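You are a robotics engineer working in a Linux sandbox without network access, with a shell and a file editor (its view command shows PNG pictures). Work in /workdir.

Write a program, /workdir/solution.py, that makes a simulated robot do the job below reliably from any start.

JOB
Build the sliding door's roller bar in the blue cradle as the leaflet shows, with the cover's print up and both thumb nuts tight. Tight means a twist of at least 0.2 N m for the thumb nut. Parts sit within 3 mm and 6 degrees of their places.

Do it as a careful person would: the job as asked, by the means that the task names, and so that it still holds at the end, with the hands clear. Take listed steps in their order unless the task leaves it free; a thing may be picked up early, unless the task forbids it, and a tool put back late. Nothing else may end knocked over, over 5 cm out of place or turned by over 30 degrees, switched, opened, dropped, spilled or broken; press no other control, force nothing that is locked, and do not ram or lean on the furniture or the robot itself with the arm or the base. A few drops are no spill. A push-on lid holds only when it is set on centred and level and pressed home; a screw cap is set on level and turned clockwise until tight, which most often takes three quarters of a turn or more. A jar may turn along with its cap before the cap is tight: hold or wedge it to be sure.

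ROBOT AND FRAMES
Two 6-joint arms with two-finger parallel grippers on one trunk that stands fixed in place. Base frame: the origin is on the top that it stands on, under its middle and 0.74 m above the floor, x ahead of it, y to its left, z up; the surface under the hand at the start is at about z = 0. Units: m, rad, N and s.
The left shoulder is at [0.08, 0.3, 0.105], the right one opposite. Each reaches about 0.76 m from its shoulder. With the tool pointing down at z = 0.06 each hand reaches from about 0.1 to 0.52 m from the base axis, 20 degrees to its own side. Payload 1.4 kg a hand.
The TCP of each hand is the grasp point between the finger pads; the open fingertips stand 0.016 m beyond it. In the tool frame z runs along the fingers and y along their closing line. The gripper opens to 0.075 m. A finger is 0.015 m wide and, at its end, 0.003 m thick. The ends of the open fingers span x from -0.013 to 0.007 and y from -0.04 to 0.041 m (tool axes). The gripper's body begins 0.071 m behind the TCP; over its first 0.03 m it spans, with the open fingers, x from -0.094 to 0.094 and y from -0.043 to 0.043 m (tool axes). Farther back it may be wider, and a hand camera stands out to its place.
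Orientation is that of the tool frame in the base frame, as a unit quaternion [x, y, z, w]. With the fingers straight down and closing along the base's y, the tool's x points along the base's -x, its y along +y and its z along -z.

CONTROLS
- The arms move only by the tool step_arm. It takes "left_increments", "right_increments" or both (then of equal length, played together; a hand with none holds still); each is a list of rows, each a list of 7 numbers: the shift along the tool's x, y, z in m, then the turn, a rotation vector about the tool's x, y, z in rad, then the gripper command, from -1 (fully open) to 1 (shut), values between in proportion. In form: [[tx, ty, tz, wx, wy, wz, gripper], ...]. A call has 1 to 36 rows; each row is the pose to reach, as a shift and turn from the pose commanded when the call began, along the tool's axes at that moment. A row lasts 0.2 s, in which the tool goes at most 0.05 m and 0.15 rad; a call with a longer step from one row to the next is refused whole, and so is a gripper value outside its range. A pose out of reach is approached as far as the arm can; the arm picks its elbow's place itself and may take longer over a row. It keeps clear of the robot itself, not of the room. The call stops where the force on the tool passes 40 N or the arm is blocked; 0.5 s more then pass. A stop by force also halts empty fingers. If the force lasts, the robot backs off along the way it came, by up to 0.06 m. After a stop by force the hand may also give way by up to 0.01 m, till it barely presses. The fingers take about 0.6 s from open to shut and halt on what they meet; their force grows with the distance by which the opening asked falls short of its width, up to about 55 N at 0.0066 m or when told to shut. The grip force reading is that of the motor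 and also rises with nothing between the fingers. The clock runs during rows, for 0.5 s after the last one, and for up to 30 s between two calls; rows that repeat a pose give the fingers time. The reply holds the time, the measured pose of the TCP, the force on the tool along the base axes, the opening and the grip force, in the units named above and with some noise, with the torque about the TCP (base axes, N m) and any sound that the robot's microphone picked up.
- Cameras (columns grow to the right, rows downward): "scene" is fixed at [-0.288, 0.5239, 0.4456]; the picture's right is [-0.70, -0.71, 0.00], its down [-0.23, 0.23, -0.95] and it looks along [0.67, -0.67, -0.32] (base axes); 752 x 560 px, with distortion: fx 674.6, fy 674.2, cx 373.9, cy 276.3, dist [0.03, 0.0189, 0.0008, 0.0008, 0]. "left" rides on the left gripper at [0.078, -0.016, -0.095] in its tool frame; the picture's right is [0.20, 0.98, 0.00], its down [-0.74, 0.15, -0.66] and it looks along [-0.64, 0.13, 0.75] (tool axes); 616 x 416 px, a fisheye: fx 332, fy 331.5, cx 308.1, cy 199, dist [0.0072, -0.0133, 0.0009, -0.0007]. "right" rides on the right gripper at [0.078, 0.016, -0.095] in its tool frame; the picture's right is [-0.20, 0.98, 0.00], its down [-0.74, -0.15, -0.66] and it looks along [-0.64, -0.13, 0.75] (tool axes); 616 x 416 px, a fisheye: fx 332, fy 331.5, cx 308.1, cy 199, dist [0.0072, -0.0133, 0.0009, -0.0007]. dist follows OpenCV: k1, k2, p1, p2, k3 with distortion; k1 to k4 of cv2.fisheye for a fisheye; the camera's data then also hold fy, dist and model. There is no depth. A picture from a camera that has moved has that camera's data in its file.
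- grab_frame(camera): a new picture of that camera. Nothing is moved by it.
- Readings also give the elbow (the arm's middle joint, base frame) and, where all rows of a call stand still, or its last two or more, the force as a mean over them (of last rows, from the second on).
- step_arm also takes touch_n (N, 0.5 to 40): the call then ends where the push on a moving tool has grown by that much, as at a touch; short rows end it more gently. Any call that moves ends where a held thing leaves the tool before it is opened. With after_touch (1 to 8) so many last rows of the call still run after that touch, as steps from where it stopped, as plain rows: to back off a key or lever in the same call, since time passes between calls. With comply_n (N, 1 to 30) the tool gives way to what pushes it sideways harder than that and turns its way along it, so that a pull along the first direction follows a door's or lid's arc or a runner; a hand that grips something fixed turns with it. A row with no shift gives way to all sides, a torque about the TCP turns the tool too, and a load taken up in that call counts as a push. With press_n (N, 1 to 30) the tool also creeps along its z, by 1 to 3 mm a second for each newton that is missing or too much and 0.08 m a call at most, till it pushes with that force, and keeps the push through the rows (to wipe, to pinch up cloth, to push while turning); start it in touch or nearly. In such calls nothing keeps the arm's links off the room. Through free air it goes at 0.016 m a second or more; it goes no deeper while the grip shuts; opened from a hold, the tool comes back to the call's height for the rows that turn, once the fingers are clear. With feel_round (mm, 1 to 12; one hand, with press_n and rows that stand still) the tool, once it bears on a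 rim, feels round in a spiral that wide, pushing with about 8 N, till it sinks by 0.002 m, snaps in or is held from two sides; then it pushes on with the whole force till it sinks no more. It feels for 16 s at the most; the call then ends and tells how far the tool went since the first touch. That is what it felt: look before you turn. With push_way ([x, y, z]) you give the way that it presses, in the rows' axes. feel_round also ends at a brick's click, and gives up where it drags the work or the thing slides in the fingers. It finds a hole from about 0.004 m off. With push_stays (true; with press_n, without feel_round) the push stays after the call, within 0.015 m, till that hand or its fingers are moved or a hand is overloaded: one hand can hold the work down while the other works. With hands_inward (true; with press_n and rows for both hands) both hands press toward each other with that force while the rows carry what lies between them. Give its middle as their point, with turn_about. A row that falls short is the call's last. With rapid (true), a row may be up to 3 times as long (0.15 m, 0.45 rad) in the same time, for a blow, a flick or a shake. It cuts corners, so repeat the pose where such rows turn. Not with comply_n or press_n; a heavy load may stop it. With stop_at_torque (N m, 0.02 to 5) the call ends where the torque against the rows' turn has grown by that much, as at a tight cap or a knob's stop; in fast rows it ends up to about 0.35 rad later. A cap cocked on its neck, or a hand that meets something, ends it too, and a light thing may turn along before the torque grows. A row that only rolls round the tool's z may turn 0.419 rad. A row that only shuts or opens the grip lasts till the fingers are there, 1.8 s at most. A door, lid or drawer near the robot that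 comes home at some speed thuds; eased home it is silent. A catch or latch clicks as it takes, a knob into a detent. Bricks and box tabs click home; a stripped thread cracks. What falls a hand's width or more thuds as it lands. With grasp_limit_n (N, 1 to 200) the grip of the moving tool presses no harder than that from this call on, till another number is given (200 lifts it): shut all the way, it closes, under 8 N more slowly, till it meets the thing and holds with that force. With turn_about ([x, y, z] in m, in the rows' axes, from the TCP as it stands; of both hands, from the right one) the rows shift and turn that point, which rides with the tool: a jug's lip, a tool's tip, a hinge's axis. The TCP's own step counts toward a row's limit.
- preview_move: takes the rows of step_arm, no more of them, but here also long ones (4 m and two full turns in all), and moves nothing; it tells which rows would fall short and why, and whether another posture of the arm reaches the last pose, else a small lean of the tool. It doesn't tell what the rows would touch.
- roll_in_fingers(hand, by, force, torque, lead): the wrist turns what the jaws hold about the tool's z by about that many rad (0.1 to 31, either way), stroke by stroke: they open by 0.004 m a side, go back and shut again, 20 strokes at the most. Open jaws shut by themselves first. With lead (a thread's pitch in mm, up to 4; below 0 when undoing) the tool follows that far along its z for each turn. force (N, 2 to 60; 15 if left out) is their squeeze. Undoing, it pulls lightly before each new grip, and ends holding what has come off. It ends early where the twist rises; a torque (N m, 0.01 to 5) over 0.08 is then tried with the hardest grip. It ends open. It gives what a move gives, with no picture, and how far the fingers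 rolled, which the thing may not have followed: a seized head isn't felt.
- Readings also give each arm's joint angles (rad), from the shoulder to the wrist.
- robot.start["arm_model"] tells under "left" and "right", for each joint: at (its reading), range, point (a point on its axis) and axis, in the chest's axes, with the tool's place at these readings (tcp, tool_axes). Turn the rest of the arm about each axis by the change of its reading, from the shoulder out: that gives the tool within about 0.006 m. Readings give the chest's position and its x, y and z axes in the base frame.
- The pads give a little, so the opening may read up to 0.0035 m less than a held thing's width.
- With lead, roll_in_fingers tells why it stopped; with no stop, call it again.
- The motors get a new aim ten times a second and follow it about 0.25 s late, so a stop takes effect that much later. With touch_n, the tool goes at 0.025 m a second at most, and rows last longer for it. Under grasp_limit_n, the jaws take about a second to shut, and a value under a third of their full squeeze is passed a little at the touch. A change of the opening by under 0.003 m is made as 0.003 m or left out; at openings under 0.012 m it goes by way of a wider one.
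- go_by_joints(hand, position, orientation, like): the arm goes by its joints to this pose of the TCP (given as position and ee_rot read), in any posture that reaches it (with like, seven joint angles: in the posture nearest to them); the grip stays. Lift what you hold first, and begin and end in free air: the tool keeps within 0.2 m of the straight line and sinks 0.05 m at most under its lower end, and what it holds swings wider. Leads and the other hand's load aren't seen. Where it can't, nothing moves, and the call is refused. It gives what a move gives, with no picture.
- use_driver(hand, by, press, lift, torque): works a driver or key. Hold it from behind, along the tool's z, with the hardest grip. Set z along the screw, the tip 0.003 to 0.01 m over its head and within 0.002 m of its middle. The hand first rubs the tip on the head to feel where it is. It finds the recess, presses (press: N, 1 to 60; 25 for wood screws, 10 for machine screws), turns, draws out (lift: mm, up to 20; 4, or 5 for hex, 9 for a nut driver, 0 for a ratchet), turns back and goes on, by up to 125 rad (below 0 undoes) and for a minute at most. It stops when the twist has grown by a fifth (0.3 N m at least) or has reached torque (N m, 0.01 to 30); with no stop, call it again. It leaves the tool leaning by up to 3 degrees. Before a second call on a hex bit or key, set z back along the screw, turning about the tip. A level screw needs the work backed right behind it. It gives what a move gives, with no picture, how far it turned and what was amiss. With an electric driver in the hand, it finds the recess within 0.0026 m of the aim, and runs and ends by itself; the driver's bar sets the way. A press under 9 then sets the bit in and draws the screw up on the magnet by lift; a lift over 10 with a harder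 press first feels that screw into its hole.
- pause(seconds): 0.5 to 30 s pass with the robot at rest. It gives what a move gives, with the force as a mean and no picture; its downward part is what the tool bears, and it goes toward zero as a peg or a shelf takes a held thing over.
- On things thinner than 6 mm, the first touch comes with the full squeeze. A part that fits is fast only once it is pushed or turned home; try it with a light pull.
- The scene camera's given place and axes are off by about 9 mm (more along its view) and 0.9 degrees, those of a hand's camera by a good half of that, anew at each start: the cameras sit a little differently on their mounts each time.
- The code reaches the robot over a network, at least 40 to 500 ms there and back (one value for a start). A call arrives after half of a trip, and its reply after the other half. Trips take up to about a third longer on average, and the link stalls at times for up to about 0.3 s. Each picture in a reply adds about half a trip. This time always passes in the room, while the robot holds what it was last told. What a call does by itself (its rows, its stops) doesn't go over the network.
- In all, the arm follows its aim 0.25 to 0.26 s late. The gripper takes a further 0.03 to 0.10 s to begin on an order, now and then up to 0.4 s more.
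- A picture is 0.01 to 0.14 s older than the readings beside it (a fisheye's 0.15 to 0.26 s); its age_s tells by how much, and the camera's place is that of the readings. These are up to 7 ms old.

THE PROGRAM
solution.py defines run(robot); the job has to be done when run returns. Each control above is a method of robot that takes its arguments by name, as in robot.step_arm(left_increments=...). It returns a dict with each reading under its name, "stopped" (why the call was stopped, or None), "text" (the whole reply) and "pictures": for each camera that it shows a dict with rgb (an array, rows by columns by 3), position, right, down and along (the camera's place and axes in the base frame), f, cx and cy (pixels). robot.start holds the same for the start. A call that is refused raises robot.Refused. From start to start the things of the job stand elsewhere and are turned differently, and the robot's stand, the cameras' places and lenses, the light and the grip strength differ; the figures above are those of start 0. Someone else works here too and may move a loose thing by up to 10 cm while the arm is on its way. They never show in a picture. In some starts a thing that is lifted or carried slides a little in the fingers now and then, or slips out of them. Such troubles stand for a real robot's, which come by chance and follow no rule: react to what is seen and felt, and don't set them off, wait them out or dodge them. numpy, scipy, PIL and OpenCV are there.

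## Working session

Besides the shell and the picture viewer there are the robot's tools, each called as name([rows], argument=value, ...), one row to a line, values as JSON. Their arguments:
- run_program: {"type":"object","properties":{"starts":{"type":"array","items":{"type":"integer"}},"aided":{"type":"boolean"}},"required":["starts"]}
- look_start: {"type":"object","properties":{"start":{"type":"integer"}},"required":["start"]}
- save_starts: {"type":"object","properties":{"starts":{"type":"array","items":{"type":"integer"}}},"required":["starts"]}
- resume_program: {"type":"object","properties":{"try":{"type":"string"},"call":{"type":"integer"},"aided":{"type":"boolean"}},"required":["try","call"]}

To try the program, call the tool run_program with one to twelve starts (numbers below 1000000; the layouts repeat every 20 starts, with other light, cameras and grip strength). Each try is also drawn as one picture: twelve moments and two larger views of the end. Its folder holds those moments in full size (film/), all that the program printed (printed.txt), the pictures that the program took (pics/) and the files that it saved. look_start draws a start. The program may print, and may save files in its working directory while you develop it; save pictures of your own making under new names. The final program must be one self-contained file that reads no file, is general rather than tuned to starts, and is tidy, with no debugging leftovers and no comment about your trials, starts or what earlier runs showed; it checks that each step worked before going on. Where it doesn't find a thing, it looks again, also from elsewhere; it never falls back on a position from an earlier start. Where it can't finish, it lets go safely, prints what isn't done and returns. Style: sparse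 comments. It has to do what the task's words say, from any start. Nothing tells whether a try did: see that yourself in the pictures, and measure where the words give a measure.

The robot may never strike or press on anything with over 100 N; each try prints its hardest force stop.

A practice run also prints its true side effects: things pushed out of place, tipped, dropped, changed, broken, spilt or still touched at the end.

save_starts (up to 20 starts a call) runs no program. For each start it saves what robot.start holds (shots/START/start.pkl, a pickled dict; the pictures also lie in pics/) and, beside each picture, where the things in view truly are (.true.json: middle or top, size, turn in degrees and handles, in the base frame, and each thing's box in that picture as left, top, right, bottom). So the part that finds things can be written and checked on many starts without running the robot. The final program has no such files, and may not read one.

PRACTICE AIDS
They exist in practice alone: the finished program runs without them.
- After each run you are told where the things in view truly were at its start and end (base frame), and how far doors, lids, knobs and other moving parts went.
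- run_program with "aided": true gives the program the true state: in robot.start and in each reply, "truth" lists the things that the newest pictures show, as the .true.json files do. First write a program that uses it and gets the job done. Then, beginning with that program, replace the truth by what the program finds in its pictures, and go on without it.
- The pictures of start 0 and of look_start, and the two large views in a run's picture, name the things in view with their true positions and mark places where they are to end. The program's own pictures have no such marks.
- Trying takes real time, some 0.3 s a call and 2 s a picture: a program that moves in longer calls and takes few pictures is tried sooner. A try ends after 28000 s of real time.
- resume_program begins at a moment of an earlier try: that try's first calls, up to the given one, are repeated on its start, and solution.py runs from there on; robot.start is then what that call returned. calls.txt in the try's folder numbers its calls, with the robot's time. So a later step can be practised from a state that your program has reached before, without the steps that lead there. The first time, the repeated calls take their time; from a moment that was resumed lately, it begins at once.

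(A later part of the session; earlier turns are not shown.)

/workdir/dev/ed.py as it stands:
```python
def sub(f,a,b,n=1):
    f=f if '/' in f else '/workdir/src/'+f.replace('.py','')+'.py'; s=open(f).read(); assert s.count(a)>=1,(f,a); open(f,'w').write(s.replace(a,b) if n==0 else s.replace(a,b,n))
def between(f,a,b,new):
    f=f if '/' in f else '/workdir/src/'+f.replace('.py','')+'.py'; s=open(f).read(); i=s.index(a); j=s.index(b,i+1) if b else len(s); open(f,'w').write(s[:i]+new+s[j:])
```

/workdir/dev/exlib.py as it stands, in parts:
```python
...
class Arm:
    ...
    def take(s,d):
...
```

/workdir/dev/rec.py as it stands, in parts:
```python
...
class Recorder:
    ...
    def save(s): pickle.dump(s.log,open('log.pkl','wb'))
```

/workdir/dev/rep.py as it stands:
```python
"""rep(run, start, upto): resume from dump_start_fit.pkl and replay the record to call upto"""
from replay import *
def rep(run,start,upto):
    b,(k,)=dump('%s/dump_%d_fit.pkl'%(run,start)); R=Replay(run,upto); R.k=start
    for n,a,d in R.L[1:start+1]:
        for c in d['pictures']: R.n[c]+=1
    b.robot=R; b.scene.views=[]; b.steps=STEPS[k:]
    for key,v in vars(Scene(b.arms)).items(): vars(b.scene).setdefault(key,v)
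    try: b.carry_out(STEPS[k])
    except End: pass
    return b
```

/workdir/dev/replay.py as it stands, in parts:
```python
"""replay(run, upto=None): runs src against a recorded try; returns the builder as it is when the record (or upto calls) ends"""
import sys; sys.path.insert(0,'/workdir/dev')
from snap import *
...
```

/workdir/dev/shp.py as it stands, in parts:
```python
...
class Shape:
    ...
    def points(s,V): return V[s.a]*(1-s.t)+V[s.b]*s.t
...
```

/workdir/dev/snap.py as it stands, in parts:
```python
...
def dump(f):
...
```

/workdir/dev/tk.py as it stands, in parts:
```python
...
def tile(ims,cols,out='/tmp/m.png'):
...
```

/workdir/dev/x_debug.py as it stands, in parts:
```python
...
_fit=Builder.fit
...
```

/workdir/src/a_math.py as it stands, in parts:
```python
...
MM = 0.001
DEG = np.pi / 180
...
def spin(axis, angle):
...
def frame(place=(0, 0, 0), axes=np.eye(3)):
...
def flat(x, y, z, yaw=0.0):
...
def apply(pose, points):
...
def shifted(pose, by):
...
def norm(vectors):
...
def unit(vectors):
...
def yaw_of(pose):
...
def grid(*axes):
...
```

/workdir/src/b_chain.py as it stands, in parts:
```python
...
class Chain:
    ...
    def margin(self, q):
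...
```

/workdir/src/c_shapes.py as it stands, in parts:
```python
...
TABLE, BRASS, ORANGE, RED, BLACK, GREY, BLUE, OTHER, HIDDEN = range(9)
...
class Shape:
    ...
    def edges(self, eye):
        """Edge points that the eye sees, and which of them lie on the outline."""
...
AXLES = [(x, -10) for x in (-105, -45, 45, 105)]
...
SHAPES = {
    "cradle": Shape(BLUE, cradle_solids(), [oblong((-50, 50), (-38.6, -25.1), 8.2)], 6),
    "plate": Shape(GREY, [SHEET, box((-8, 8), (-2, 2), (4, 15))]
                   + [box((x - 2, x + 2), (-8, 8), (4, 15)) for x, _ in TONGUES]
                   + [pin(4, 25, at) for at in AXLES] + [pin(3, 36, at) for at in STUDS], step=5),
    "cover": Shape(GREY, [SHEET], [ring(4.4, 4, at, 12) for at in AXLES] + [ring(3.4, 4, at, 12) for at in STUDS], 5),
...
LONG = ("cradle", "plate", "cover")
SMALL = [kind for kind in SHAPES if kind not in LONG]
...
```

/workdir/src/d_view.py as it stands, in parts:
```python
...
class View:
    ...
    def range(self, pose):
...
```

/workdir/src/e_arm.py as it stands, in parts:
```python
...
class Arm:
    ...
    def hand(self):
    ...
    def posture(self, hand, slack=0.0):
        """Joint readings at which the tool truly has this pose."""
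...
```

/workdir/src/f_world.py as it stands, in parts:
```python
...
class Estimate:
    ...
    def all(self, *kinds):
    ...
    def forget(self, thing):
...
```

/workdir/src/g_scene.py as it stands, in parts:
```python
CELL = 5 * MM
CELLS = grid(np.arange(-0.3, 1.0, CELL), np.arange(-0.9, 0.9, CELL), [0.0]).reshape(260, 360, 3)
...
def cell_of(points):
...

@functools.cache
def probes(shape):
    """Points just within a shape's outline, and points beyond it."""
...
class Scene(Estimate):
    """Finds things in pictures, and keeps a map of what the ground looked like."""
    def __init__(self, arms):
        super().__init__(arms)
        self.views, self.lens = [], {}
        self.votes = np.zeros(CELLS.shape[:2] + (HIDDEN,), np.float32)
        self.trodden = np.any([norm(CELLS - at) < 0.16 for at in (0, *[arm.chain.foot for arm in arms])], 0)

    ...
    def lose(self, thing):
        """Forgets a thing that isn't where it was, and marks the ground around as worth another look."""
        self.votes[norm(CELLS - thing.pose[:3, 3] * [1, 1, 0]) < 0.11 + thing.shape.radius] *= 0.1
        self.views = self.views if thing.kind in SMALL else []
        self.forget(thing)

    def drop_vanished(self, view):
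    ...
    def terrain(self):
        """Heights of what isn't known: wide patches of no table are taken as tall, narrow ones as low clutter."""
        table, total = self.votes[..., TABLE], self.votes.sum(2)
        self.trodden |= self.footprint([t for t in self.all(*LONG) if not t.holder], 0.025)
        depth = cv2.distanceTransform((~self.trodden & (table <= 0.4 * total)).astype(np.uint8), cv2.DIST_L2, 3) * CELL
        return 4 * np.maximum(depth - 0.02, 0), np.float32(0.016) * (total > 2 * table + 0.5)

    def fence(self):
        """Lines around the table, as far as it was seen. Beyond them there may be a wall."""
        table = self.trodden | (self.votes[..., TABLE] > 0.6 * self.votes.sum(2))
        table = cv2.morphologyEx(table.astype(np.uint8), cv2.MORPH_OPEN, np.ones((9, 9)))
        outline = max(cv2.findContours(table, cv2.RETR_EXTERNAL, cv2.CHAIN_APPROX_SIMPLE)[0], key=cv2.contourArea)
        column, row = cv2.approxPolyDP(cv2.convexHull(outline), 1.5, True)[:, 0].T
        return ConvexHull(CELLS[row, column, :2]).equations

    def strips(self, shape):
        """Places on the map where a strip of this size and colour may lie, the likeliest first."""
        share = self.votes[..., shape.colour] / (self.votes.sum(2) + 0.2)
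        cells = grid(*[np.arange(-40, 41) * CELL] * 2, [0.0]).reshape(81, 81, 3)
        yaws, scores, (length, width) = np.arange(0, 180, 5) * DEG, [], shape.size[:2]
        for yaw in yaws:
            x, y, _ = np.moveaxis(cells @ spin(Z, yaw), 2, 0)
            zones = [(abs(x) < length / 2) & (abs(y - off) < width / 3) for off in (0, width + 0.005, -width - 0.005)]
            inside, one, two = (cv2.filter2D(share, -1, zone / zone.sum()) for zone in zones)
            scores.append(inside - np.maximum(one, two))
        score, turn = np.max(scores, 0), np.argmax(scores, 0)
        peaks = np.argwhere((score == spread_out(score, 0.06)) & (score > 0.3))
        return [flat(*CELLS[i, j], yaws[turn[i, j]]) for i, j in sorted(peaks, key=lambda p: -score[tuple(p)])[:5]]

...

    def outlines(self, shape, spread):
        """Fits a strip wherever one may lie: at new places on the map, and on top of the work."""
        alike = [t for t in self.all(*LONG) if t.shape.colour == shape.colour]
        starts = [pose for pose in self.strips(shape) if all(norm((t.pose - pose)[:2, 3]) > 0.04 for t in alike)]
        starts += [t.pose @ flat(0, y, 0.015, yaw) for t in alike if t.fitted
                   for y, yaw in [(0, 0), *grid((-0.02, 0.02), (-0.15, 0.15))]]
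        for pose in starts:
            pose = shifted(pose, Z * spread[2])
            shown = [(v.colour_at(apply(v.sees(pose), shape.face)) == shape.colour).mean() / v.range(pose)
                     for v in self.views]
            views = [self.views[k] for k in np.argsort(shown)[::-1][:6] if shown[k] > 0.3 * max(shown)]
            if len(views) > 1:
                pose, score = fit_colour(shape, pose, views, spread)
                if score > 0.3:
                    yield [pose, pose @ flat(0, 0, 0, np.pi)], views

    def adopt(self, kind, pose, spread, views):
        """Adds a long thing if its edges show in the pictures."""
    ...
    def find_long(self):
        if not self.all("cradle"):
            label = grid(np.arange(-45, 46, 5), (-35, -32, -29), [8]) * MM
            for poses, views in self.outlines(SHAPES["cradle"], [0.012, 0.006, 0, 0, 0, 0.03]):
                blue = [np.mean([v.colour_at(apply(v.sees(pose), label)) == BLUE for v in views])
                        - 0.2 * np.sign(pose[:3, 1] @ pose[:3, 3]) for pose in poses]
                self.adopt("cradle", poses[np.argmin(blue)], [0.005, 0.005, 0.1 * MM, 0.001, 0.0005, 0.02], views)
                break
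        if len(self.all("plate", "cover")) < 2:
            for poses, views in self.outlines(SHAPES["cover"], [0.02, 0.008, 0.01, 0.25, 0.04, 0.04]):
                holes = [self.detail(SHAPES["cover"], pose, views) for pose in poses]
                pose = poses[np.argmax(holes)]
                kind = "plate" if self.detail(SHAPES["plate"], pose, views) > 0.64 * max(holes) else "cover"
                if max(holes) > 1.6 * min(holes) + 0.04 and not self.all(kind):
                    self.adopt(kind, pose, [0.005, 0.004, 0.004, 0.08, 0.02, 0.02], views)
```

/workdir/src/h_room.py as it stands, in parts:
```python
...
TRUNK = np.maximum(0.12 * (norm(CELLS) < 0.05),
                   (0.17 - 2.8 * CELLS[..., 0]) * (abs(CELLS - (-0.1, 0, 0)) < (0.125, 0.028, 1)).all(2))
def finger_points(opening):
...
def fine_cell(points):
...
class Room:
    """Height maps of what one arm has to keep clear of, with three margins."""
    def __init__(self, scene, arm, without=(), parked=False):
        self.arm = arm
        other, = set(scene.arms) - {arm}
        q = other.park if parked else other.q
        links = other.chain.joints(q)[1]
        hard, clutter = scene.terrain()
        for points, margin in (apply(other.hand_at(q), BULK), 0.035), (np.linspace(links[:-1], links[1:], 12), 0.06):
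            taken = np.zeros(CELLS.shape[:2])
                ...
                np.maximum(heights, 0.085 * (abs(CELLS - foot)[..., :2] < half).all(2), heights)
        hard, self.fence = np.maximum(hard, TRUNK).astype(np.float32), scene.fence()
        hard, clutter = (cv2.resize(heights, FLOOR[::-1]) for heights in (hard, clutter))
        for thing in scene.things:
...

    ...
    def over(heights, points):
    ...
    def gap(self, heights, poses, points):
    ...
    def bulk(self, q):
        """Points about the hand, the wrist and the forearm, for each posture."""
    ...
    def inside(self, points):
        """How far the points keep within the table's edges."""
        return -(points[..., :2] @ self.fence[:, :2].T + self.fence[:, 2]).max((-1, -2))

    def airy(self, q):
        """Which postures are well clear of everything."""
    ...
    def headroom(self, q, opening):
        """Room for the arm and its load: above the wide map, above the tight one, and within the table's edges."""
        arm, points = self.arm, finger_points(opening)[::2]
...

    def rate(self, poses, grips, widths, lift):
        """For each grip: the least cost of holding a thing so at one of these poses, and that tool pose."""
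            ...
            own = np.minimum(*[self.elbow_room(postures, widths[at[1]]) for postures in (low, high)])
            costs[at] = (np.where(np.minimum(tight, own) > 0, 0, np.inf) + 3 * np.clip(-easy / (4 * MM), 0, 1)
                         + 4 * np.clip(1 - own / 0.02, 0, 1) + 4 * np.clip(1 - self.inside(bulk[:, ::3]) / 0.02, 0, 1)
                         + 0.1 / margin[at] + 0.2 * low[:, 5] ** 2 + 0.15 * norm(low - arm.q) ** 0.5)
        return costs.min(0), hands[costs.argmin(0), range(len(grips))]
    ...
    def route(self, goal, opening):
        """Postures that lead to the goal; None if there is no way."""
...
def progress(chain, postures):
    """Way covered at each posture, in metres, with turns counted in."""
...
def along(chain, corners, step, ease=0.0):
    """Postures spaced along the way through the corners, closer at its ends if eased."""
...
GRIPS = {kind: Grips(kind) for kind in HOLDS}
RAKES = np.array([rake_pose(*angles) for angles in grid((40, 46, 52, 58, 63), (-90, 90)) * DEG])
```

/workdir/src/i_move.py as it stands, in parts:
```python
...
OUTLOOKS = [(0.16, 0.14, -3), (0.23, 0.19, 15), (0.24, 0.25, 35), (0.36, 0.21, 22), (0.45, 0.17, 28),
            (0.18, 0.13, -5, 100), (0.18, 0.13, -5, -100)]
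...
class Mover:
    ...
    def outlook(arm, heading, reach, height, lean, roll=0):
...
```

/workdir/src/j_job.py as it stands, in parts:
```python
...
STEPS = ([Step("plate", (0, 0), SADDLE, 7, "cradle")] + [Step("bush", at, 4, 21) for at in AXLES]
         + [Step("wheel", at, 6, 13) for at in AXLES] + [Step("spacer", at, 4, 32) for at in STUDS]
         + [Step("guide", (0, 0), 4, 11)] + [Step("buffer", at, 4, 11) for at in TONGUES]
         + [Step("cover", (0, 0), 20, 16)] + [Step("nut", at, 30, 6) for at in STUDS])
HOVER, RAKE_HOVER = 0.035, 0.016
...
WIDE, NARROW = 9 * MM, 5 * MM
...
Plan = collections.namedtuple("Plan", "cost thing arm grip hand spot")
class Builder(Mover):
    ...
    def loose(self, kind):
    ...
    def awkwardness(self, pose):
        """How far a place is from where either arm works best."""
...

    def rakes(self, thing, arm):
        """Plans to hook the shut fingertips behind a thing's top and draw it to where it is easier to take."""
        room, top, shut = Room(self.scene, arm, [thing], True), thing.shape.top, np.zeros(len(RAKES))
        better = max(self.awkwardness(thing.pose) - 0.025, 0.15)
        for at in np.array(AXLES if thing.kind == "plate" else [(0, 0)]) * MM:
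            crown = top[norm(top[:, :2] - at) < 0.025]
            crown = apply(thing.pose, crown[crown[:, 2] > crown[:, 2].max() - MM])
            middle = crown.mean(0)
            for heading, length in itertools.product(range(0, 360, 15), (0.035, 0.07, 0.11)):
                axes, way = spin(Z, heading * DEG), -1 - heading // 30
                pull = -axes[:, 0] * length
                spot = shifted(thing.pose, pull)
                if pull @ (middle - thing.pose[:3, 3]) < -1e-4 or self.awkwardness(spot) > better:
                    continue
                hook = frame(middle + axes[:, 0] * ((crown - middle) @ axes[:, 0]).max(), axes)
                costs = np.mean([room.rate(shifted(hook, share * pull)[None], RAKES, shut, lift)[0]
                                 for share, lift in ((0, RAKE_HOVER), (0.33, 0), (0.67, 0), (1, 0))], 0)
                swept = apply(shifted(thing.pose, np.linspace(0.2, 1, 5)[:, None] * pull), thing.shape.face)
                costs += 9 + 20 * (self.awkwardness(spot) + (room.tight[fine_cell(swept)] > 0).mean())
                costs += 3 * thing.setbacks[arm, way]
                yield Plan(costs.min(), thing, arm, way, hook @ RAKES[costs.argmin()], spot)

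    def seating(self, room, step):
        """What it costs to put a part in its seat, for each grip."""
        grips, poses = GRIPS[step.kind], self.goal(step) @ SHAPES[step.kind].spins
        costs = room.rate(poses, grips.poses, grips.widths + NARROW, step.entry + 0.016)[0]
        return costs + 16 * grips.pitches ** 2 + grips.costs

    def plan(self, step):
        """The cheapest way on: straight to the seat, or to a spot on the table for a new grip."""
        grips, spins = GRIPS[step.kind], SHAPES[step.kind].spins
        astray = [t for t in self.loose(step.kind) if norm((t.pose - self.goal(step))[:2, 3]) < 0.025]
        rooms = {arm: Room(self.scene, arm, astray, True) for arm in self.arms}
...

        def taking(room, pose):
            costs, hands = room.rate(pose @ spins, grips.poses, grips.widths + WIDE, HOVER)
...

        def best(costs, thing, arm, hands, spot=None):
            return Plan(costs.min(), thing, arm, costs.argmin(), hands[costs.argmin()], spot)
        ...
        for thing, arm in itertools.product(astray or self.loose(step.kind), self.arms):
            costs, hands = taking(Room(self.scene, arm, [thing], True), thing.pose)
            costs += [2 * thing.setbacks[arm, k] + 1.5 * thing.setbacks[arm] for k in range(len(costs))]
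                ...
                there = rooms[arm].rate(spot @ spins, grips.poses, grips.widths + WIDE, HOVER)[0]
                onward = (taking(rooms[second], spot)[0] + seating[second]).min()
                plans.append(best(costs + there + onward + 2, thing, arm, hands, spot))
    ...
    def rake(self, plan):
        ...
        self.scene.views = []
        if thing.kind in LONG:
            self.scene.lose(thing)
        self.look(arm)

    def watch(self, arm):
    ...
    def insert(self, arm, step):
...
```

View /tmp/m.png

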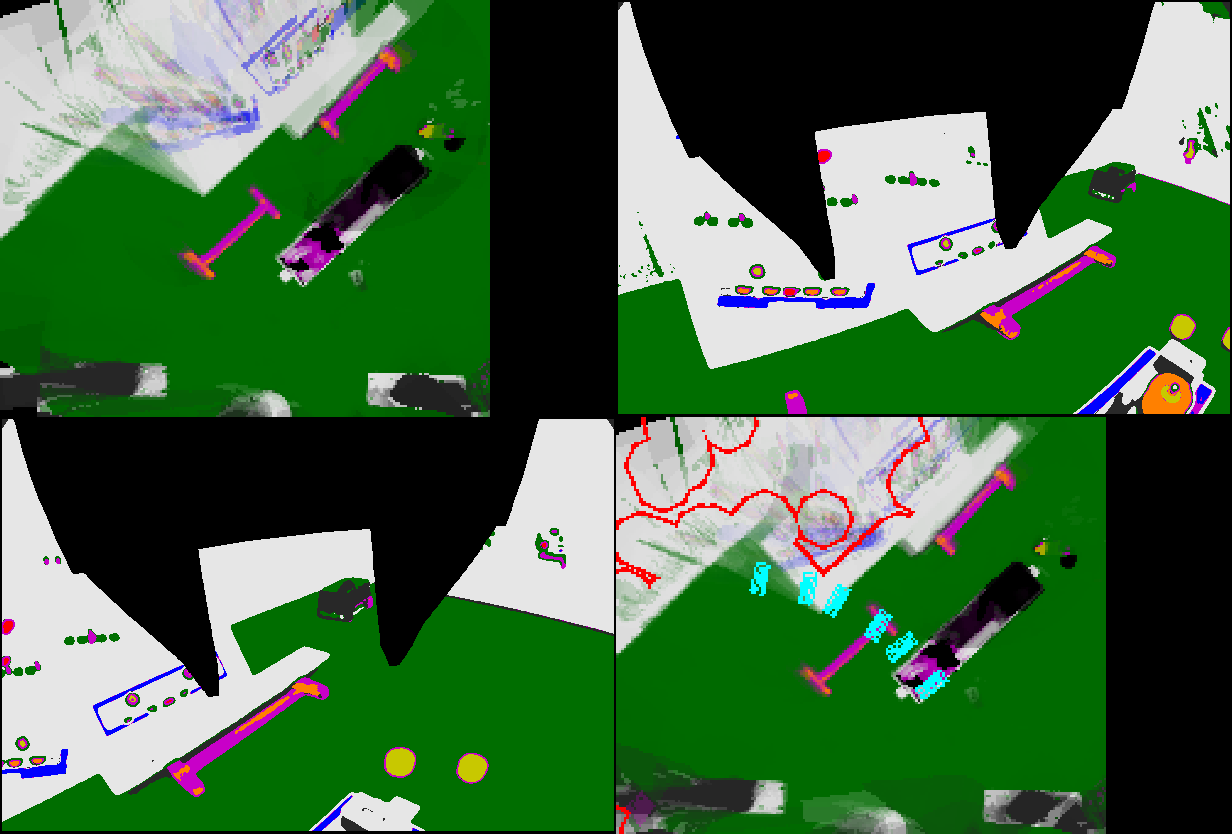

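```bash
cd /workdir && cp -r src bak/src_034 && python3 - <<'E'
import sys; sys.path.insert(0,'dev')
from ed import *
g='g_scene'
sub(g,'''@functools.cache
def probes''','''def distance_from(cells):
    return cv2.distanceTransform(np.uint8(cells == 0), cv2.DIST_L2, 3) * CELL


@functools.cache
def probes''')
sub(g,"        depth = cv2.distanceTransform((~self.trodden & (table <= 0.4 * total)).astype(np.uint8), cv2.DIST_L2, 3) * CELL\n",
      "        depth = distance_from(self.trodden | (table > 0.4 * total))\n")
between(g,"    def fence(self):","    def strips(",'''    def leeway(self):
        """How far each cell lies from what may be a wall: the edge of the table as seen, or a wide gap in it."""
        table = np.uint8(self.trodden | (self.votes[..., TABLE] > 0.6 * self.votes.sum(2)))
        patches, table = (cv2.morphologyEx(table, cv2.MORPH_OPEN, np.ones((size, size))) for size in (3, 9))
        outline = max(cv2.findContours(table, cv2.RETR_EXTERNAL, cv2.CHAIN_APPROX_SIMPLE)[0], key=cv2.contourArea)
        within = cv2.fillConvexPoly(np.zeros_like(table), cv2.convexHull(outline), 1)
        from_gaps = distance_from(distance_from(patches) > 0.05) - 0.055
        return np.minimum(distance_from(1 - within) - distance_from(within), from_gaps)

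''')
sub(g,"        self.views, self.lens = [], {}\n","        self.views, self.lens, self.lost = [], {}, {}\n")
sub(g,"        self.views = self.views if thing.kind in SMALL else []\n        self.forget(thing)\n",
      "        if thing.kind in LONG:\n            self.views, self.lost[thing.kind] = [], thing.pose\n        self.forget(thing)\n")
between(g,"    def outlines(","            shown = ",'''    def outlines(self, shape, anywhere):
        """Fits a strip wherever one may lie: at new places on the map, on top of the work, and where one was lost."""
        alike = [t for t in self.all(*LONG) if t.shape.colour == shape.colour]
        places = [pose for pose in self.strips(shape) if all(norm((t.pose - pose)[:2, 3]) > 0.04 for t in alike)]
        places += [t.pose @ flat(0, y, 0.015, yaw) for t in alike if t.fitted
                   for y, yaw in [(0, 0), *grid((-0.02, 0.02), (-0.15, 0.15))]]
        starts = [(shifted(pose, Z * anywhere[2]), anywhere) for pose in places]
        starts += [(pose @ flat(0, y, 0), [0.04, 0.02, 0, 0, 0, 0.1]) for kind, pose in self.lost.items()
                   if not self.all(kind) and pose[2, 3] < 0.025 for y in (0, -0.04, 0.04, -0.08, 0.08)]
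        for pose, spread in starts:
''')
sub(g,'''                    self.adopt(kind, pose, [0.005, 0.004, 0.004, 0.08, 0.02, 0.02], views)
''','''                    self.adopt(kind, pose, [0.005, 0.004, 0.004, 0.08, 0.02, 0.02], views)
                if len(self.all("plate", "cover")) == 2:
                    break
''')
h='h_room'
sub(h,"hard, self.fence = np.maximum(hard, TRUNK).astype(np.float32), scene.fence()","hard, self.leeway = np.maximum(hard, TRUNK).astype(np.float32), scene.leeway()")
sub(h,'''        """How far the points keep within the table's edges."""
        return -(points[..., :2] @ self.fence[:, :2].T + self.fence[:, 2]).max((-1, -2))
''','''        return self.leeway[cell_of(points)].min(-1)
''')
sub(h,"above the tight one, and within the table's edges.","above the tight one, and from walls.")
E
cat > /tmp/q.py <<'E'
import sys; sys.path.insert(0,'/workdir/dev')
from rep import *
run='runs/034_start167'
_d=Scene.detail
def d(s,shape,pose,views):
    r=_d(s,shape,pose,views)
    if pose[0,3]>.55 and pose[0,3]<.75 and abs(pose[1,3]+.17)<.1: print('   ',pose[:3,3]*1e3,round(yaw_of(pose)/DEG,1),len(views),round(r,2))
    return r
Scene.detail=d
b=rep(run,363,384); print([(t.kind,t.pose[:3,3]*1e3) for t in b.scene.all(*LONG)]); save(b,'/tmp/b167.pkl',14)
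if b.scene.all('cover'): p=b.plan(STEPS[14]); print(p.cost,p.arm.side,p.grip,p.spot)
E
OMP_NUM_THREADS=1 python3 /tmp/q.py | tail -40
```

```text
    [ 678.02 -157.21   14.32] -42.5 2 0.49
    [ 678.02 -157.21   14.32] 137.5 2 0.06
    [ 678.02 -157.21   14.32] -42.5 2 0.16
diverged at 379 step_arm grab_frame
[('cradle', array([ 407.74, -169.28,    0.01])), ('plate', array([ 407.83, -168.64,   24.27])), ('cover', array([ 678.04, -156.34,   13.39]))]
13.863670626692686 right -2 [[ 0.74  0.68 -0.01  0.58]
 [-0.68  0.74 -0.01 -0.21]
 [ 0.    0.01  1.    0.01]
 [ 0.    0.    0.    1.  ]]
```

```bash
cd /workdir && cat > /tmp/q.py <<'E'
import sys; sys.path.insert(0,'/workdir/dev')
from rep import *
b,_=dump('/tmp/b167.pkl'); c=b.scene.all('cover')[0]; arm=b.arms[1]; G=GRIPS['cover']; room=Room(b.scene,arm,[c],True)
for dy in(0,-.02,-.035,-.05,-.07):
    p=c.pose@flat(0,dy,0); hands=p@G.poses
    outward = 0.01 * unit((p[:3, 3] - arm.chain.foot) * [1, 1, 0])
    q = arm.posture(np.array([shifted(hands, by) for by in (0, Z * (HOVER + 0.014), outward)])); m=arm.chain.margin(q).min(0); ok=m>.04
    t=time.time(); cost=room.rate(p[None],G.poses,G.widths+WIDE,HOVER)[0]; t=time.time()-t
    print(dy,ok.sum(),np.isfinite(cost).sum(),(cost+G.costs).min(),round(t,3))
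    if ok.any(): print('  body',np.sort(room.over(room.easy,room.bulk(q[0][ok])))[-3:]*1e3,np.sort(room.over(room.wide,room.bulk(q[1][ok])))[-3:]*1e3,'fing',np.sort(room.gap(room.tight,hands[ok],finger_points(.055)))[-3:]*1e3)
E
OMP_NUM_THREADS=1 python3 /tmp/q.py | tail -40; grep -c rake runs/03[14]*/log.txt | grep -v ":0"; grep -h -B1 -A6 "\] rake" runs/034_start{161,177}/log.txt | grep "plan\|rake" | cut -c1-150
```

```text
0 0 0 inf 0.005
-0.02 8 8 10.02967539362102 0.009
  body [32.93 36.83 36.84] [81.95 85.84 85.85] fing [16.7 16.7 16.7]
-0.035 14 14 8.108607073928425 0.01
  body [50.45 50.45 54.35] [ 91.54  99.46 103.36] fing [16.52 16.52 16.52]
-0.05 24 24 3.2165565049456437 0.011
  body [54.16 67.19 71.09] [103.17 111.97 115.87] fing [16.34 16.34 16.35]
-0.07 42 41 1.8271621589794036 0.013
  body [53.92 58.91 66.94] [102.93 107.92 113.47] fing [16.11 16.11 16.11]
runs/031_start112/log.txt:1
runs/031_start119/log.txt:1
runs/034_start161/log.txt:4
runs/034_start163/log.txt:29
runs/034_start175/log.txt:1
runs/034_start177/log.txt:1
  plan bush@[105 -10] -> (19.4 bush[782 188   0] L -12 T[792 184  20] T[748 197   0]) pitch 0 lean 63
  [446 #183] rake (19.4 bush[782 188   0] L -12 T[792 184  20] T[748 197   0])
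  plan bush@[105 -10] -> (15.5 bush[761 195   0] L -1 T[769 195  21] T[651 195   0]) pitch 0 lean 58
  plan bush@[105 -10] -> (15.5 bush[769 192   0] L -1 T[776 193  21] T[659 192   0]) pitch 0 lean -58
  [485 #192] rake (15.5 bush[769 192   0] L -1 T[776 193  21] T[659 192   0])
  plan bush@[105 -10] -> (5.58 bush[659 192   0] L 10 T[654 194  22] T[375 400   0]) pitch 36 lean 0 width 14
  plan bush@[105 -10] -> (14.4 bush[745 193   0] L -1 T[753 192  21] T[635 193   0]) pitch 0 lean 58
  [522 #202] rake (14.4 bush[745 193   0] L -1 T[753 192  21] T[635 193   0])
  plan bush@[105 -10] -> (8.72 bush[635 193   0] L 9 T[630 194  23] T[375 275   0]) pitch 31 lean 0 width 14
  plan bush@[105 -10] -> (14.1 bush[729 192   0] L -1 T[739 194  20] T[622 164   0]) pitch 0 lean 63
  [579 #217] rake (14.1 bush[729 192   0] L -1 T[739 194  20] T[622 164   0])
  plan bush@[105 -10] -> (5.3 bush[624 163   0] L 9 T[620 165  23] T[375 275   0]) pitch 31 lean 0 width 14
  plan plate@[0 0] -> (13.6 plate[680 530   2] L -1 T[581 560  36] T[570 530   2]) pitch 0 lean -40
  [102 #41] rake (13.6 plate[680 530   2] L -1 T[581 560  36] T[570 530   2])
```

```bash
cd /workdir && python3 - <<'E'
import sys; sys.path.insert(0,'dev')
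from ed import *
j='j_job'
between(j,"    def rakes(","    def seating(",'''    def rakes(self, thing, arm):
        """Plans to hook the shut fingertips behind a thing's top and draw it to where it is easier to take."""
        room, top, shut = Room(self.scene, arm, [thing], True), thing.shape.top, np.zeros(len(RAKES))
        better = max(self.awkwardness(thing.pose) - 0.025, 0.15)
        for crown in [top[norm(top[:, :2] / MM - at) < 25] for at in AXLES] if thing.kind == "plate" else [top]:
            crown = apply(thing.pose, crown[crown[:, 2] > crown[:, 2].max() - MM])
            middle = crown.mean(0)
            for heading, length in itertools.product(range(0, 360, 15), (0.035, 0.07, 0.11)):
                axes, way = spin(Z, heading * DEG), -1 - heading // 30
                pull, (behind, aside, _) = -axes[:, 0] * length, ((crown - middle) @ axes).T
                spot = shifted(thing.pose, pull)
                if pull @ (middle - thing.pose[:3, 3]) < -1e-4 or self.awkwardness(spot) > better:
                    continue
                hook = frame(middle + axes[:, 0] * behind[abs(aside) < 7 * MM].max(), axes)
                costs = np.mean([room.rate(shifted(hook, share * pull)[None], RAKES, shut, lift)[0]
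                                 for share, lift in ((0, RAKE_HOVER), (0.33, 0), (0.67, 0), (1, 0))], 0)
                swept = apply(shifted(thing.pose, np.linspace(0.2, 1, 5)[:, None] * pull), thing.shape.face)
                costs += 9 + 20 * (self.awkwardness(spot) + (room.tight[fine_cell(swept)] > 0).mean())
                costs += 3 * thing.setbacks[arm, way]
                if thing.kind == "cover":
                    askew = abs(np.sin(2 * (heading * DEG - yaw_of(spot))))
                    costs += 30 * length + 2 * askew + 4 * (self.taking(room, "cover", spot)[0].min() > 20)
                yield Plan(costs.min(), thing, arm, way, hook @ RAKES[costs.argmin()], spot)

    @staticmethod
    def taking(room, kind, pose):
        """For each grip: what it costs to take a part that lies so, and the tool's pose."""
        grips = GRIPS[kind]
        costs, hands = room.rate(pose @ SHAPES[kind].spins, grips.poses, grips.widths + WIDE, HOVER)
        return costs + 2.8 * grips.pitches ** 2 + grips.costs, hands

''')
between(j,"        def taking(room, pose):","        def best(","")
sub(j,"costs, hands = taking(Room(self.scene, arm, [thing], True), thing.pose)","costs, hands = self.taking(Room(self.scene, arm, [thing], True), step.kind, thing.pose)")
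sub(j,"onward = (taking(rooms[second], spot)[0]","onward = (self.taking(rooms[second], step.kind, spot)[0]")
E
cat > /tmp/q.py <<'E'
import sys; sys.path.insert(0,'/workdir/dev')
from rep import *
for f in ['/tmp/b167.pkl','runs/034_start163/dump_495_fit.pkl']+glob.glob('runs/034_start1[67][157]/dump_*_plan.pkl')+glob.glob('runs/031_start11[29]/dump_*_plan.pkl'):
    b,a=dump(f); st=a[0] if isinstance(a[0],Step) else STEPS[a[0]]; t=time.time()
    p=b.plan(st); print(f[-28:],st.kind,round(p.cost,1),p.arm.side,p.grip,(p.hand[:3,3]*1e3).round(),p.thing.pose[:3,3]*1e3,None if p.spot is None else (p.spot-p.thing.pose)[:2,3]*1e3,round(time.time()-t,1))
E
OMP_NUM_THREADS=1 python3 /tmp/q.py | tail -40
```

```text
/tmp/b167.pkl cover 16.0 right -2 [ 695. -140.   24.] [ 678.04 -156.34   13.39] [-24.75 -24.75] 1.2Traceback (most recent call last):
  File "/tmp/q.py", line 5, in <module>
    p=b.plan(st); print(f[-28:],st.kind,round(p.cost,1),p.arm.side,p.grip,(p.hand[:3,3]*1e3).round(),p.thing.pose[:3,3]*1e3,None if p.spot is None else (p.spot-p.thing.pose)[:2,3]*1e3,round(time.time()-t,1))
  File "/workdir/src/j_job.py", line 140, in plan
    costs, thing, arm, hands = min(takes, key=lambda take: take[0].min())
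                               ~~~^^^^^^^^^^^^^^^^^^^^^^^^^^^^^^^^^^^^^^^
ValueError: min() iterable argument is empty
```

```bash
cd /workdir && cat > /tmp/q.py <<'E'
import sys; sys.path.insert(0,'/workdir/dev')
from rep import *
b=rep('runs/034_start163',362,388); save(b,'/tmp/b163.pkl',14)
for f in ['/tmp/b163.pkl']+glob.glob('runs/034_start1[67][157]/dump_*_plan.pkl')+glob.glob('runs/031_start11[29]/dump_*_plan.pkl'):
    b,a=dump(f); st=a[0] if isinstance(a[0],Step) else STEPS[a[0]]; t=time.time()
    p=b.plan(st); print(f[-28:],st.kind,round(p.cost,1),p.arm.side,p.grip,(p.hand[:3,3]*1e3).round(),p.thing.pose[:3,3]*1e3,None if p.spot is None else (p.spot-p.thing.pose)[:2,3]*1e3,round(time.time()-t,1))
E
OMP_NUM_THREADS=1 python3 /tmp/q.py | tail -40; grep -h "\] rake" runs/031_start11[29]/log.txt runs/034_start175/log.txt
```

```text
/tmp/b163.pkl cover 12.7 right -4 [408. -38.  14.] [ 407.01 -192.86    0.48] [   0. -110.] 6.6
4_start167/dump_363_plan.pkl cover 14.4 right 41 [ 636. -185.   30.] [ 641.79 -189.88   13.97] [-491.79  214.88] 2.1
4_start167/dump_365_plan.pkl cover 14.7 right 41 [ 637. -184.   30.] [ 642.29 -188.91   14.  ] [-492.29  213.91] 2.2
4_start167/dump_373_plan.pkl cover 17.1 right 13 [ 637. -184.   26.] [ 642.29 -188.91   14.  ] [-492.29  213.91] 2.2
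4_start175/dump_127_plan.pkl bush 12.4 left 3 [124. 376.  23.] [120.22 376.73   0.03] None 0.2
4_start175/dump_317_plan.pkl buffer 14.5 left -4 [109. 231.  25.] [107.57 210.97   0.09] [ -0. -70.] 1.3
4_start175/dump_314_plan.pkl buffer 14.5 left -4 [109. 230.  25.] [107.83 210.76   0.09] [ -0. -70.] 1.3
34_start175/dump_46_plan.pkl plate 17.4 left 23 [421. 521.  31.] [421.47 512.82   9.92] None 0.3
34_start175/dump_52_plan.pkl plate 16.9 left 23 [415. 520.  36.] [415.81 511.5   14.62] None 0.3
34_start161/dump_55_plan.pkl plate 12.2 left 30 [588. 542.  37.] [595.14 540.81  14.56] [-295.14 -240.81] 0.4
4_start161/dump_187_plan.pkl bush 16.8 left -1 [769. 196.  21.] [761.31 195.25  -0.02] [-110.    0.] 0.7
4_start161/dump_181_plan.pkl bush 22.0 left -12 [792. 184.  20.] [782.36 187.25  -0.01] [-33.81   9.06] 0.6
4_start161/dump_189_plan.pkl bush 16.9 left -1 [777. 192.  21.] [769.62 191.67   0.01] [-110.    0.] 0.7
4_start161/dump_183_plan.pkl bush 21.6 left -12 [792. 184.  20.] [782.09 187.55  -0.01] [-33.81   9.06] 0.6
34_start161/dump_53_plan.pkl plate 12.2 left 30 [593. 541.  37.] [599.58 540.22  15.01] [-299.58 -240.22] 0.5
4_start161/dump_178_plan.pkl bush 16.1 left -12 [767. 194.  21.] [759.48 195.79  -0.  ] [-106.25   28.47] 0.7
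34_start177/dump_36_plan.pkl plate 13.7 left -1 [579. 559.  36.] [678.98 529.09   1.14] [-110.    0.] 1.2
34_start177/dump_41_plan.pkl plate 13.6 left -1 [581. 560.  36.] [680.45 529.76   1.56] [-110.    0.] 1.2
1_start112/dump_129_plan.pkl bush 17.3 left -8 [113. 313.  24.] [118.55 316.62  -0.02] [60.62 35.  ] 1.6
31_start112/dump_46_plan.pkl plate 17.8 right 29 [228.  99.  30.] [225.97 103.58   6.67] None 0.3
1_start112/dump_126_plan.pkl bush 17.4 left -8 [115. 312.  24.] [120.54 315.42  -0.  ] [60.62 35.  ] 1.6
31_start112/dump_43_plan.pkl plate 17.8 right 29 [228.  99.  30.] [225.92 103.87   6.68] None 0.2
1_start119/dump_337_plan.pkl cover 16.3 right 15 [ 648. -191.   27.] [ 652.17 -195.54   14.04] None 2.8
1_start119/dump_334_plan.pkl cover 17.4 right 15 [ 647. -191.   27.] [ 651.91 -195.9    14.04] None 2.9
1_start119/dump_195_plan.pkl wheel 14.5 right -12 [ 756. -400.   18.] [ 737.52 -395.53   -0.01] [-106.25   28.47] 0.6
1_start119/dump_199_plan.pkl wheel 14.2 right -12 [ 757. -400.   18.] [ 738.33 -395.51   -0.02] [-106.25   28.47] 0.6
  [286 #129] rake (17.3 bush[119 317   0] L -8 T[113 313  24] T[179 352   0])
  [441 #199] rake (14.2 wheel[ 738 -396    0] R -12 T[ 757 -400   18] T[ 632 -367    0])
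  [762 #317] rake (14.5 buffer[108 211   0] L -4 T[109 231  25] T[108 141   0])
```

```bash
cd /workdir && cat > dev/t50.py <<'E'
"""old fence vs new leeway: plans, routes, parks, search poses"""
from rep import *
new=Scene.leeway
def old(self):
    table = self.trodden | (self.votes[..., TABLE] > 0.6 * self.votes.sum(2))
    table = cv2.morphologyEx(table.astype(np.uint8), cv2.MORPH_OPEN, np.ones((9, 9)))
    outline = max(cv2.findContours(table, cv2.RETR_EXTERNAL, cv2.CHAIN_APPROX_SIMPLE)[0], key=cv2.contourArea)
    column, row = cv2.approxPolyDP(cv2.convexHull(outline), 1.5, True)[:, 0].T
    f=ConvexHull(CELLS[row, column, :2]).equations
    return -(CELLS[..., :2] @ f[:, :2].T + f[:, 2]).max(-1)
ims=[]
for run in sys.argv[2:]:
    fs=sorted(glob.glob(run+'/dump_*_fit.pkl'),key=lambda f:int(f.split('_')[-2])); o=[]
    for f in fs:
        b,(k,)=dump(f); st=STEPS[k]; res=[]
        if f==fs[0]:
            for Scene.leeway in(old,new):
                o.append([(int(Room(b.scene,a,parked=True).airy(np.array([b.outlook(a,h,*l) for h in range(-110,111,20) for l in OUTLOOKS])).sum()),''.join('01'[int(x)] for x in Room(b.scene,a,parked=True).airy(np.array([b.outlook(a,h,.16,.14,0) for h in (-50,-30,-15,0,12)])))) for a in b.arms])
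            v=b.scene.votes; im=np.zeros(CELLS.shape[:2]+(3,),np.uint8); im[...,1]=120*(v[...,TABLE]>0.6*v.sum(2)); im[...,0]=200*(new(b.scene)<0); im[...,2]=200*(old(b.scene)<0); ims.append(im[::-1,::-1][:,20:340])
        if not b.loose(st.kind): continue
        for Scene.leeway in(old,new):
            p=b.plan(st); a=p.arm; other,=set(b.arms)-{a}; q0=other.q; other.q=other.park
            r=Room(b.scene,a).route(a.posture(shifted(p.hand,Z*.047)),.04); other.q=q0
            res.append((p.cost,a.side[0],int(p.grip),p.spot is not None,None if r is None else round(progress(a.chain,along(a.chain,r,.02))[-1],2)))
        A,B=res
        if A[3]!=B[3] or (A[2]<0)!=(B[2]<0) or B[4] is None or B[0]>A[0]+2 or (A[1:3]==B[1:3] and B[4]>(A[4] or 9)+.15): o.append('\n   %s %s %.1f %s -> %.1f %s'%(f.split('/')[-1],st.kind,A[0],A[1:],B[0],B[1:]))
    print(run[-3:],*o,flush=True)
tile(ims,4,sys.argv[1])
E
export OMP_NUM_THREADS=1; (python3 dev/t50.py /tmp/m.png runs/034_start* > /tmp/a.txt 2>&1 &  python3 dev/t50.py /tmp/n.png runs/031_start* > /tmp/b.txt 2>&1; wait); cat /tmp/a.txt /tmp/b.txt | sed 's/np.float64//g'
```

```text
160 [(54, '11111'), (66, '11111')] [(47, '01111'), (58, '11111')]
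161 [(69, '11111'), (53, '11111')] [(66, '11111'), (33, '00011')]
163 [(50, '01111'), (76, '11111')] [(42, '00111'), (69, '11111')] 
   dump_343_fit.pkl buffer 3.5 ('r', 7, False, (0.3)) -> 5.6 ('r', 11, True, (0.35))
164 [(52, '11111'), (61, '11111')] [(49, '11111'), (56, '11111')]
166 [(45, '01111'), (78, '11111')] [(42, '00111'), (71, '11111')] 
   dump_95_fit.pkl bush 2.2 ('r', 6, False, (0.41)) -> 4.2 ('l', 7, True, (0.44))
167 [(51, '11111'), (66, '11111')] [(46, '11111'), (63, '11111')] 
   dump_255_fit.pkl spacer 8.5 ('r', 9, False, (0.34)) -> 8.5 ('r', 9, False, (0.53))
169 [(67, '11111'), (36, '00011')] [(58, '11111'), (34, '00011')] 
   dump_204_fit.pkl wheel 2.5 ('l', 6, False, (0.43)) -> 2.5 ('l', 6, False, (0.59)) 
   dump_241_fit.pkl spacer 4.3 ('l', 8, False, (0.4)) -> 5.4 ('l', 11, True, (0.39))
175 [(79, '11111'), (50, '11111')] [(73, '11111'), (44, '01111')] 
   dump_259_fit.pkl guide 6.2 ('r', 19, True, (0.46)) -> 6.2 ('r', 19, True, (0.83))
177 [(61, '11111'), (52, '11111')] [(56, '11111'), (33, '00001')]
178 [(56, '11111'), (65, '11111')] [(53, '11111'), (57, '11111')]
102 [(63, '11111'), (62, '11111')] [(57, '11111'), (60, '11111')] 
   dump_95_fit.pkl bush 4.4 ('l', 8, False, (0.5)) -> 6.1 ('l', 12, True, (0.59)) 
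   dump_117_fit.pkl bush 6.4 ('l', 6, False, (0.72)) -> 10.4 ('l', 6, False, (0.72))
105 [(60, '11111'), (62, '11111')] [(60, '11111'), (57, '11111')]
108 [(44, '00111'), (76, '11111')] [(42, '00111'), (65, '11111')]
110 [(75, '11111'), (49, '01111')] [(65, '11111'), (42, '00111')]
111 [(52, '11111'), (75, '11111')] [(52, '11111'), (68, '11111')]
112 [(79, '11111'), (56, '11111')] [(59, '11111'), (53, '11111')] 
   dump_126_fit.pkl bush 17.4 ('l', -8, True, None) -> 17.4 ('l', -8, True, None)
113 [(60, '11111'), (79, '11111')] [(58, '11111'), (69, '11111')] 
   dump_286_fit.pkl guide 5.8 ('r', 48, False, (0.38)) -> 6.4 ('r', 23, True, (0.32))
114 [(56, '11111'), (79, '11111')] [(56, '11111'), (71, '11111')] 
   dump_237_fit.pkl spacer 3.7 ('l', 7, False, (0.52)) -> 5.4 ('l', 11, True, (0.47))
116 [(61, '11111'), (62, '11111')] [(59, '11111'), (52, '11111')] 
   dump_94_fit.pkl bush 1.8 ('r', 6, False, (0.57)) -> 2.5 ('r', 6, False, (0.8))
119 [(53, '11111'), (61, '11111')] [(52, '11111'), (56, '11111')] 
   dump_334_fit.pkl cover 14.7 ('r', 15, False, (0.81)) -> 17.4 ('r', 15, False, (0.81))
```

View /tmp/m.png

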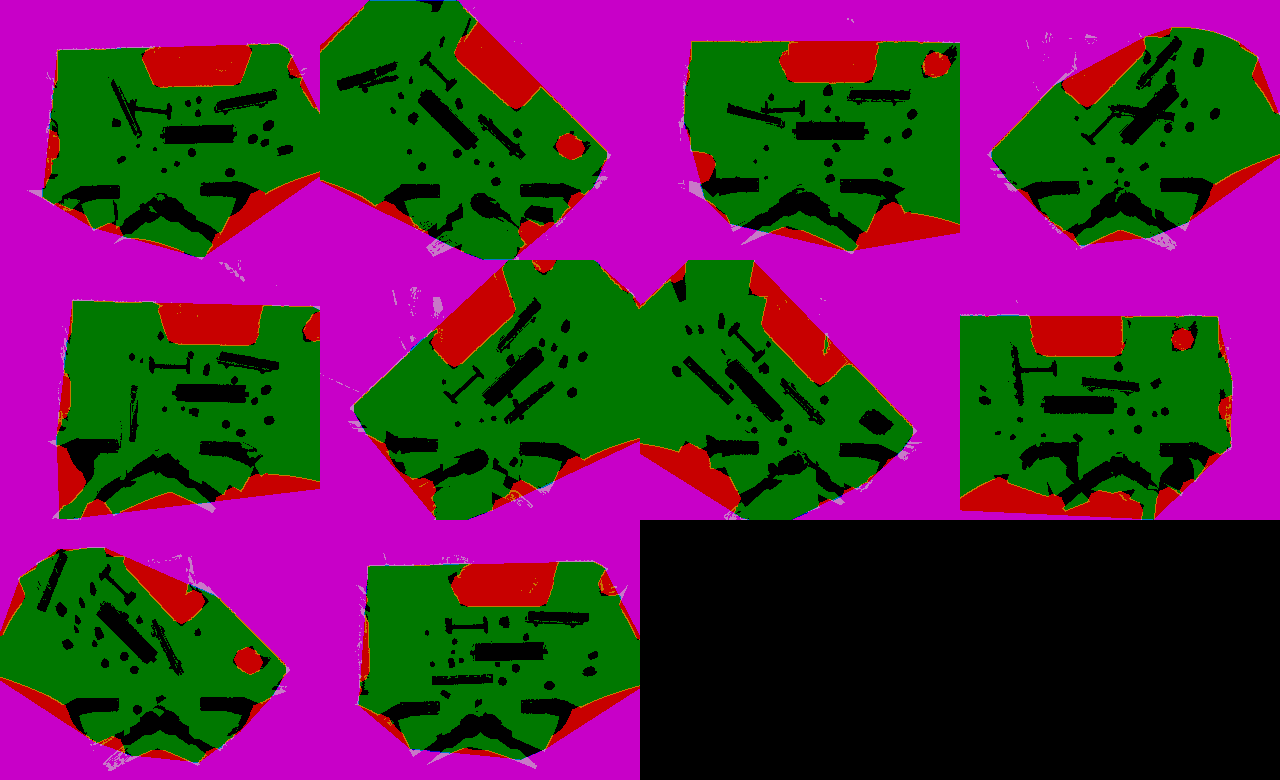

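```bash
cd /workdir && python3 - <<'E'
import sys; sys.path.insert(0,'dev')
from ed import *
g='g_scene'
between(g,"    def leeway(self):","    def strips(",'''    def leeway(self):
        """How far each cell lies from what may be a wall: from the table's edge as seen, and from wide gaps in it."""
        table = np.uint8(self.trodden | (self.votes[..., TABLE] > 0.6 * self.votes.sum(2)))
        patches, table = (cv2.morphologyEx(table, cv2.MORPH_OPEN, np.ones((size, size))) for size in (3, 9))
        outline = max(cv2.findContours(table, cv2.RETR_EXTERNAL, cv2.CHAIN_APPROX_SIMPLE)[0], key=cv2.contourArea)
        within, depth = cv2.fillConvexPoly(np.zeros_like(table), cv2.convexHull(outline), 1), distance_from(patches)
        gaps = cv2.connectedComponents(np.uint8(depth > 0.035))[1]
        wide = np.isin(gaps, gaps[depth > 0.08])
        return np.dstack([distance_from(1 - within) - distance_from(within), distance_from(wide) - 0.04])

''')
h='h_room'
sub(h,"return self.leeway[cell_of(points)].min(-1)\n","return self.leeway[cell_of(points)].min((-1, -2))\n")
sub(h,"""            costs[at] = (np.where(np.minimum(tight, own) > 0, 0, np.inf) + 3 * np.clip(-easy / (4 * MM), 0, 1)
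                         + 4 * np.clip(1 - own / 0.02, 0, 1) + 4 * np.clip(1 - self.inside(bulk[:, ::3]) / 0.02, 0, 1)
""","""            squeezes = np.c_[-easy / (4 * MM), 1 - own / 0.02, 1 - self.leeway[cell_of(bulk[:, ::3])].min(1) / 0.02]
            costs[at] = (np.where(np.minimum(tight, own) > 0, 0, np.inf) + np.clip(squeezes, 0, 1) @ (3, 4, 3, 1)
""")
sub('/workdir/dev/t50.py',"    return -(CELLS[..., :2] @ f[:, :2].T + f[:, 2]).max(-1)","    return np.dstack([-(CELLS[..., :2] @ f[:, :2].T + f[:, 2]).max(-1)]*2)")
sub('/workdir/dev/t50.py',"(new(b.scene)<0); im[...,2]=200*(old(b.scene)<0)","(new(b.scene).min(2)<0); im[...,2]=200*(old(b.scene).min(2)<0)")
E
export OMP_NUM_THREADS=1; (python3 dev/t50.py /tmp/m.png runs/034_start* > /tmp/a.txt 2>&1 &  python3 dev/t50.py /tmp/n.png runs/031_start* > /tmp/b.txt 2>&1; wait); cat /tmp/a.txt /tmp/b.txt | sed 's/np.float64//g'
cat > /tmp/q.py <<'E'
import sys; sys.path.insert(0,'/workdir/dev')
from rep import *
b,_=dump('/tmp/b167_421.pkl'); a=b.arms[0]; r=Room(b.scene,a,parked=True); q=np.array([[h, 0.43, 1.15, 1.07, 1.57,0] for h in(-.17,.17,.52,.87)]); print(r.airy(q),r.inside(r.bulk(q)))
E
python3 /tmp/q.py
```

```text
160 [(54, '11111'), (66, '11111')] [(46, '01111'), (58, '11111')]
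161 [(69, '11111'), (53, '11111')] [(66, '11111'), (50, '11111')]
163 [(50, '01111'), (76, '11111')] [(42, '00111'), (68, '11111')]
164 [(52, '11111'), (61, '11111')] [(49, '11111'), (56, '11111')]
166 [(45, '01111'), (78, '11111')] [(42, '00111'), (70, '11111')]
167 [(51, '11111'), (66, '11111')] [(46, '11111'), (62, '11111')] 
   dump_255_fit.pkl spacer 8.5 ('r', 9, False, (0.34)) -> 8.5 ('r', 9, False, (0.53))
169 [(67, '11111'), (36, '00011')] [(57, '11111'), (34, '00011')] 
   dump_204_fit.pkl wheel 2.5 ('l', 6, False, (0.43)) -> 2.5 ('l', 6, False, (0.59))
175 [(79, '11111'), (50, '11111')] [(73, '11111'), (43, '01111')] 
   dump_259_fit.pkl guide 6.2 ('r', 19, True, (0.46)) -> 6.2 ('r', 19, True, (0.83))
177 [(61, '11111'), (52, '11111')] [(54, '11111'), (48, '11111')]
178 [(56, '11111'), (65, '11111')] [(53, '11111'), (57, '11111')]
102 [(63, '11111'), (62, '11111')] [(56, '11111'), (60, '11111')]
105 [(60, '11111'), (62, '11111')] [(59, '11111'), (56, '11111')]
108 [(44, '00111'), (76, '11111')] [(42, '00111'), (65, '11111')]
110 [(75, '11111'), (49, '01111')] [(63, '11111'), (42, '00111')]
111 [(52, '11111'), (75, '11111')] [(52, '11111'), (68, '11111')]
112 [(79, '11111'), (56, '11111')] [(59, '11111'), (53, '11111')] 
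   dump_126_fit.pkl bush 17.4 ('l', -8, True, None) -> 17.4 ('l', -8, True, None)
113 [(60, '11111'), (79, '11111')] [(57, '11111'), (69, '11111')] 
   dump_286_fit.pkl guide 5.8 ('r', 48, False, (0.38)) -> 6.0 ('r', 21, True, (0.33))
114 [(56, '11111'), (79, '11111')] [(56, '11111'), (70, '11111')]
116 [(61, '11111'), (62, '11111')] [(59, '11111'), (52, '11111')] 
   dump_94_fit.pkl bush 1.8 ('r', 6, False, (0.57)) -> 2.5 ('r', 6, False, (0.8))
119 [(53, '11111'), (61, '11111')] [(51, '11111'), (56, '11111')]
[False False False  True] [-0.04 -0.04 -0.01  0.13]
```

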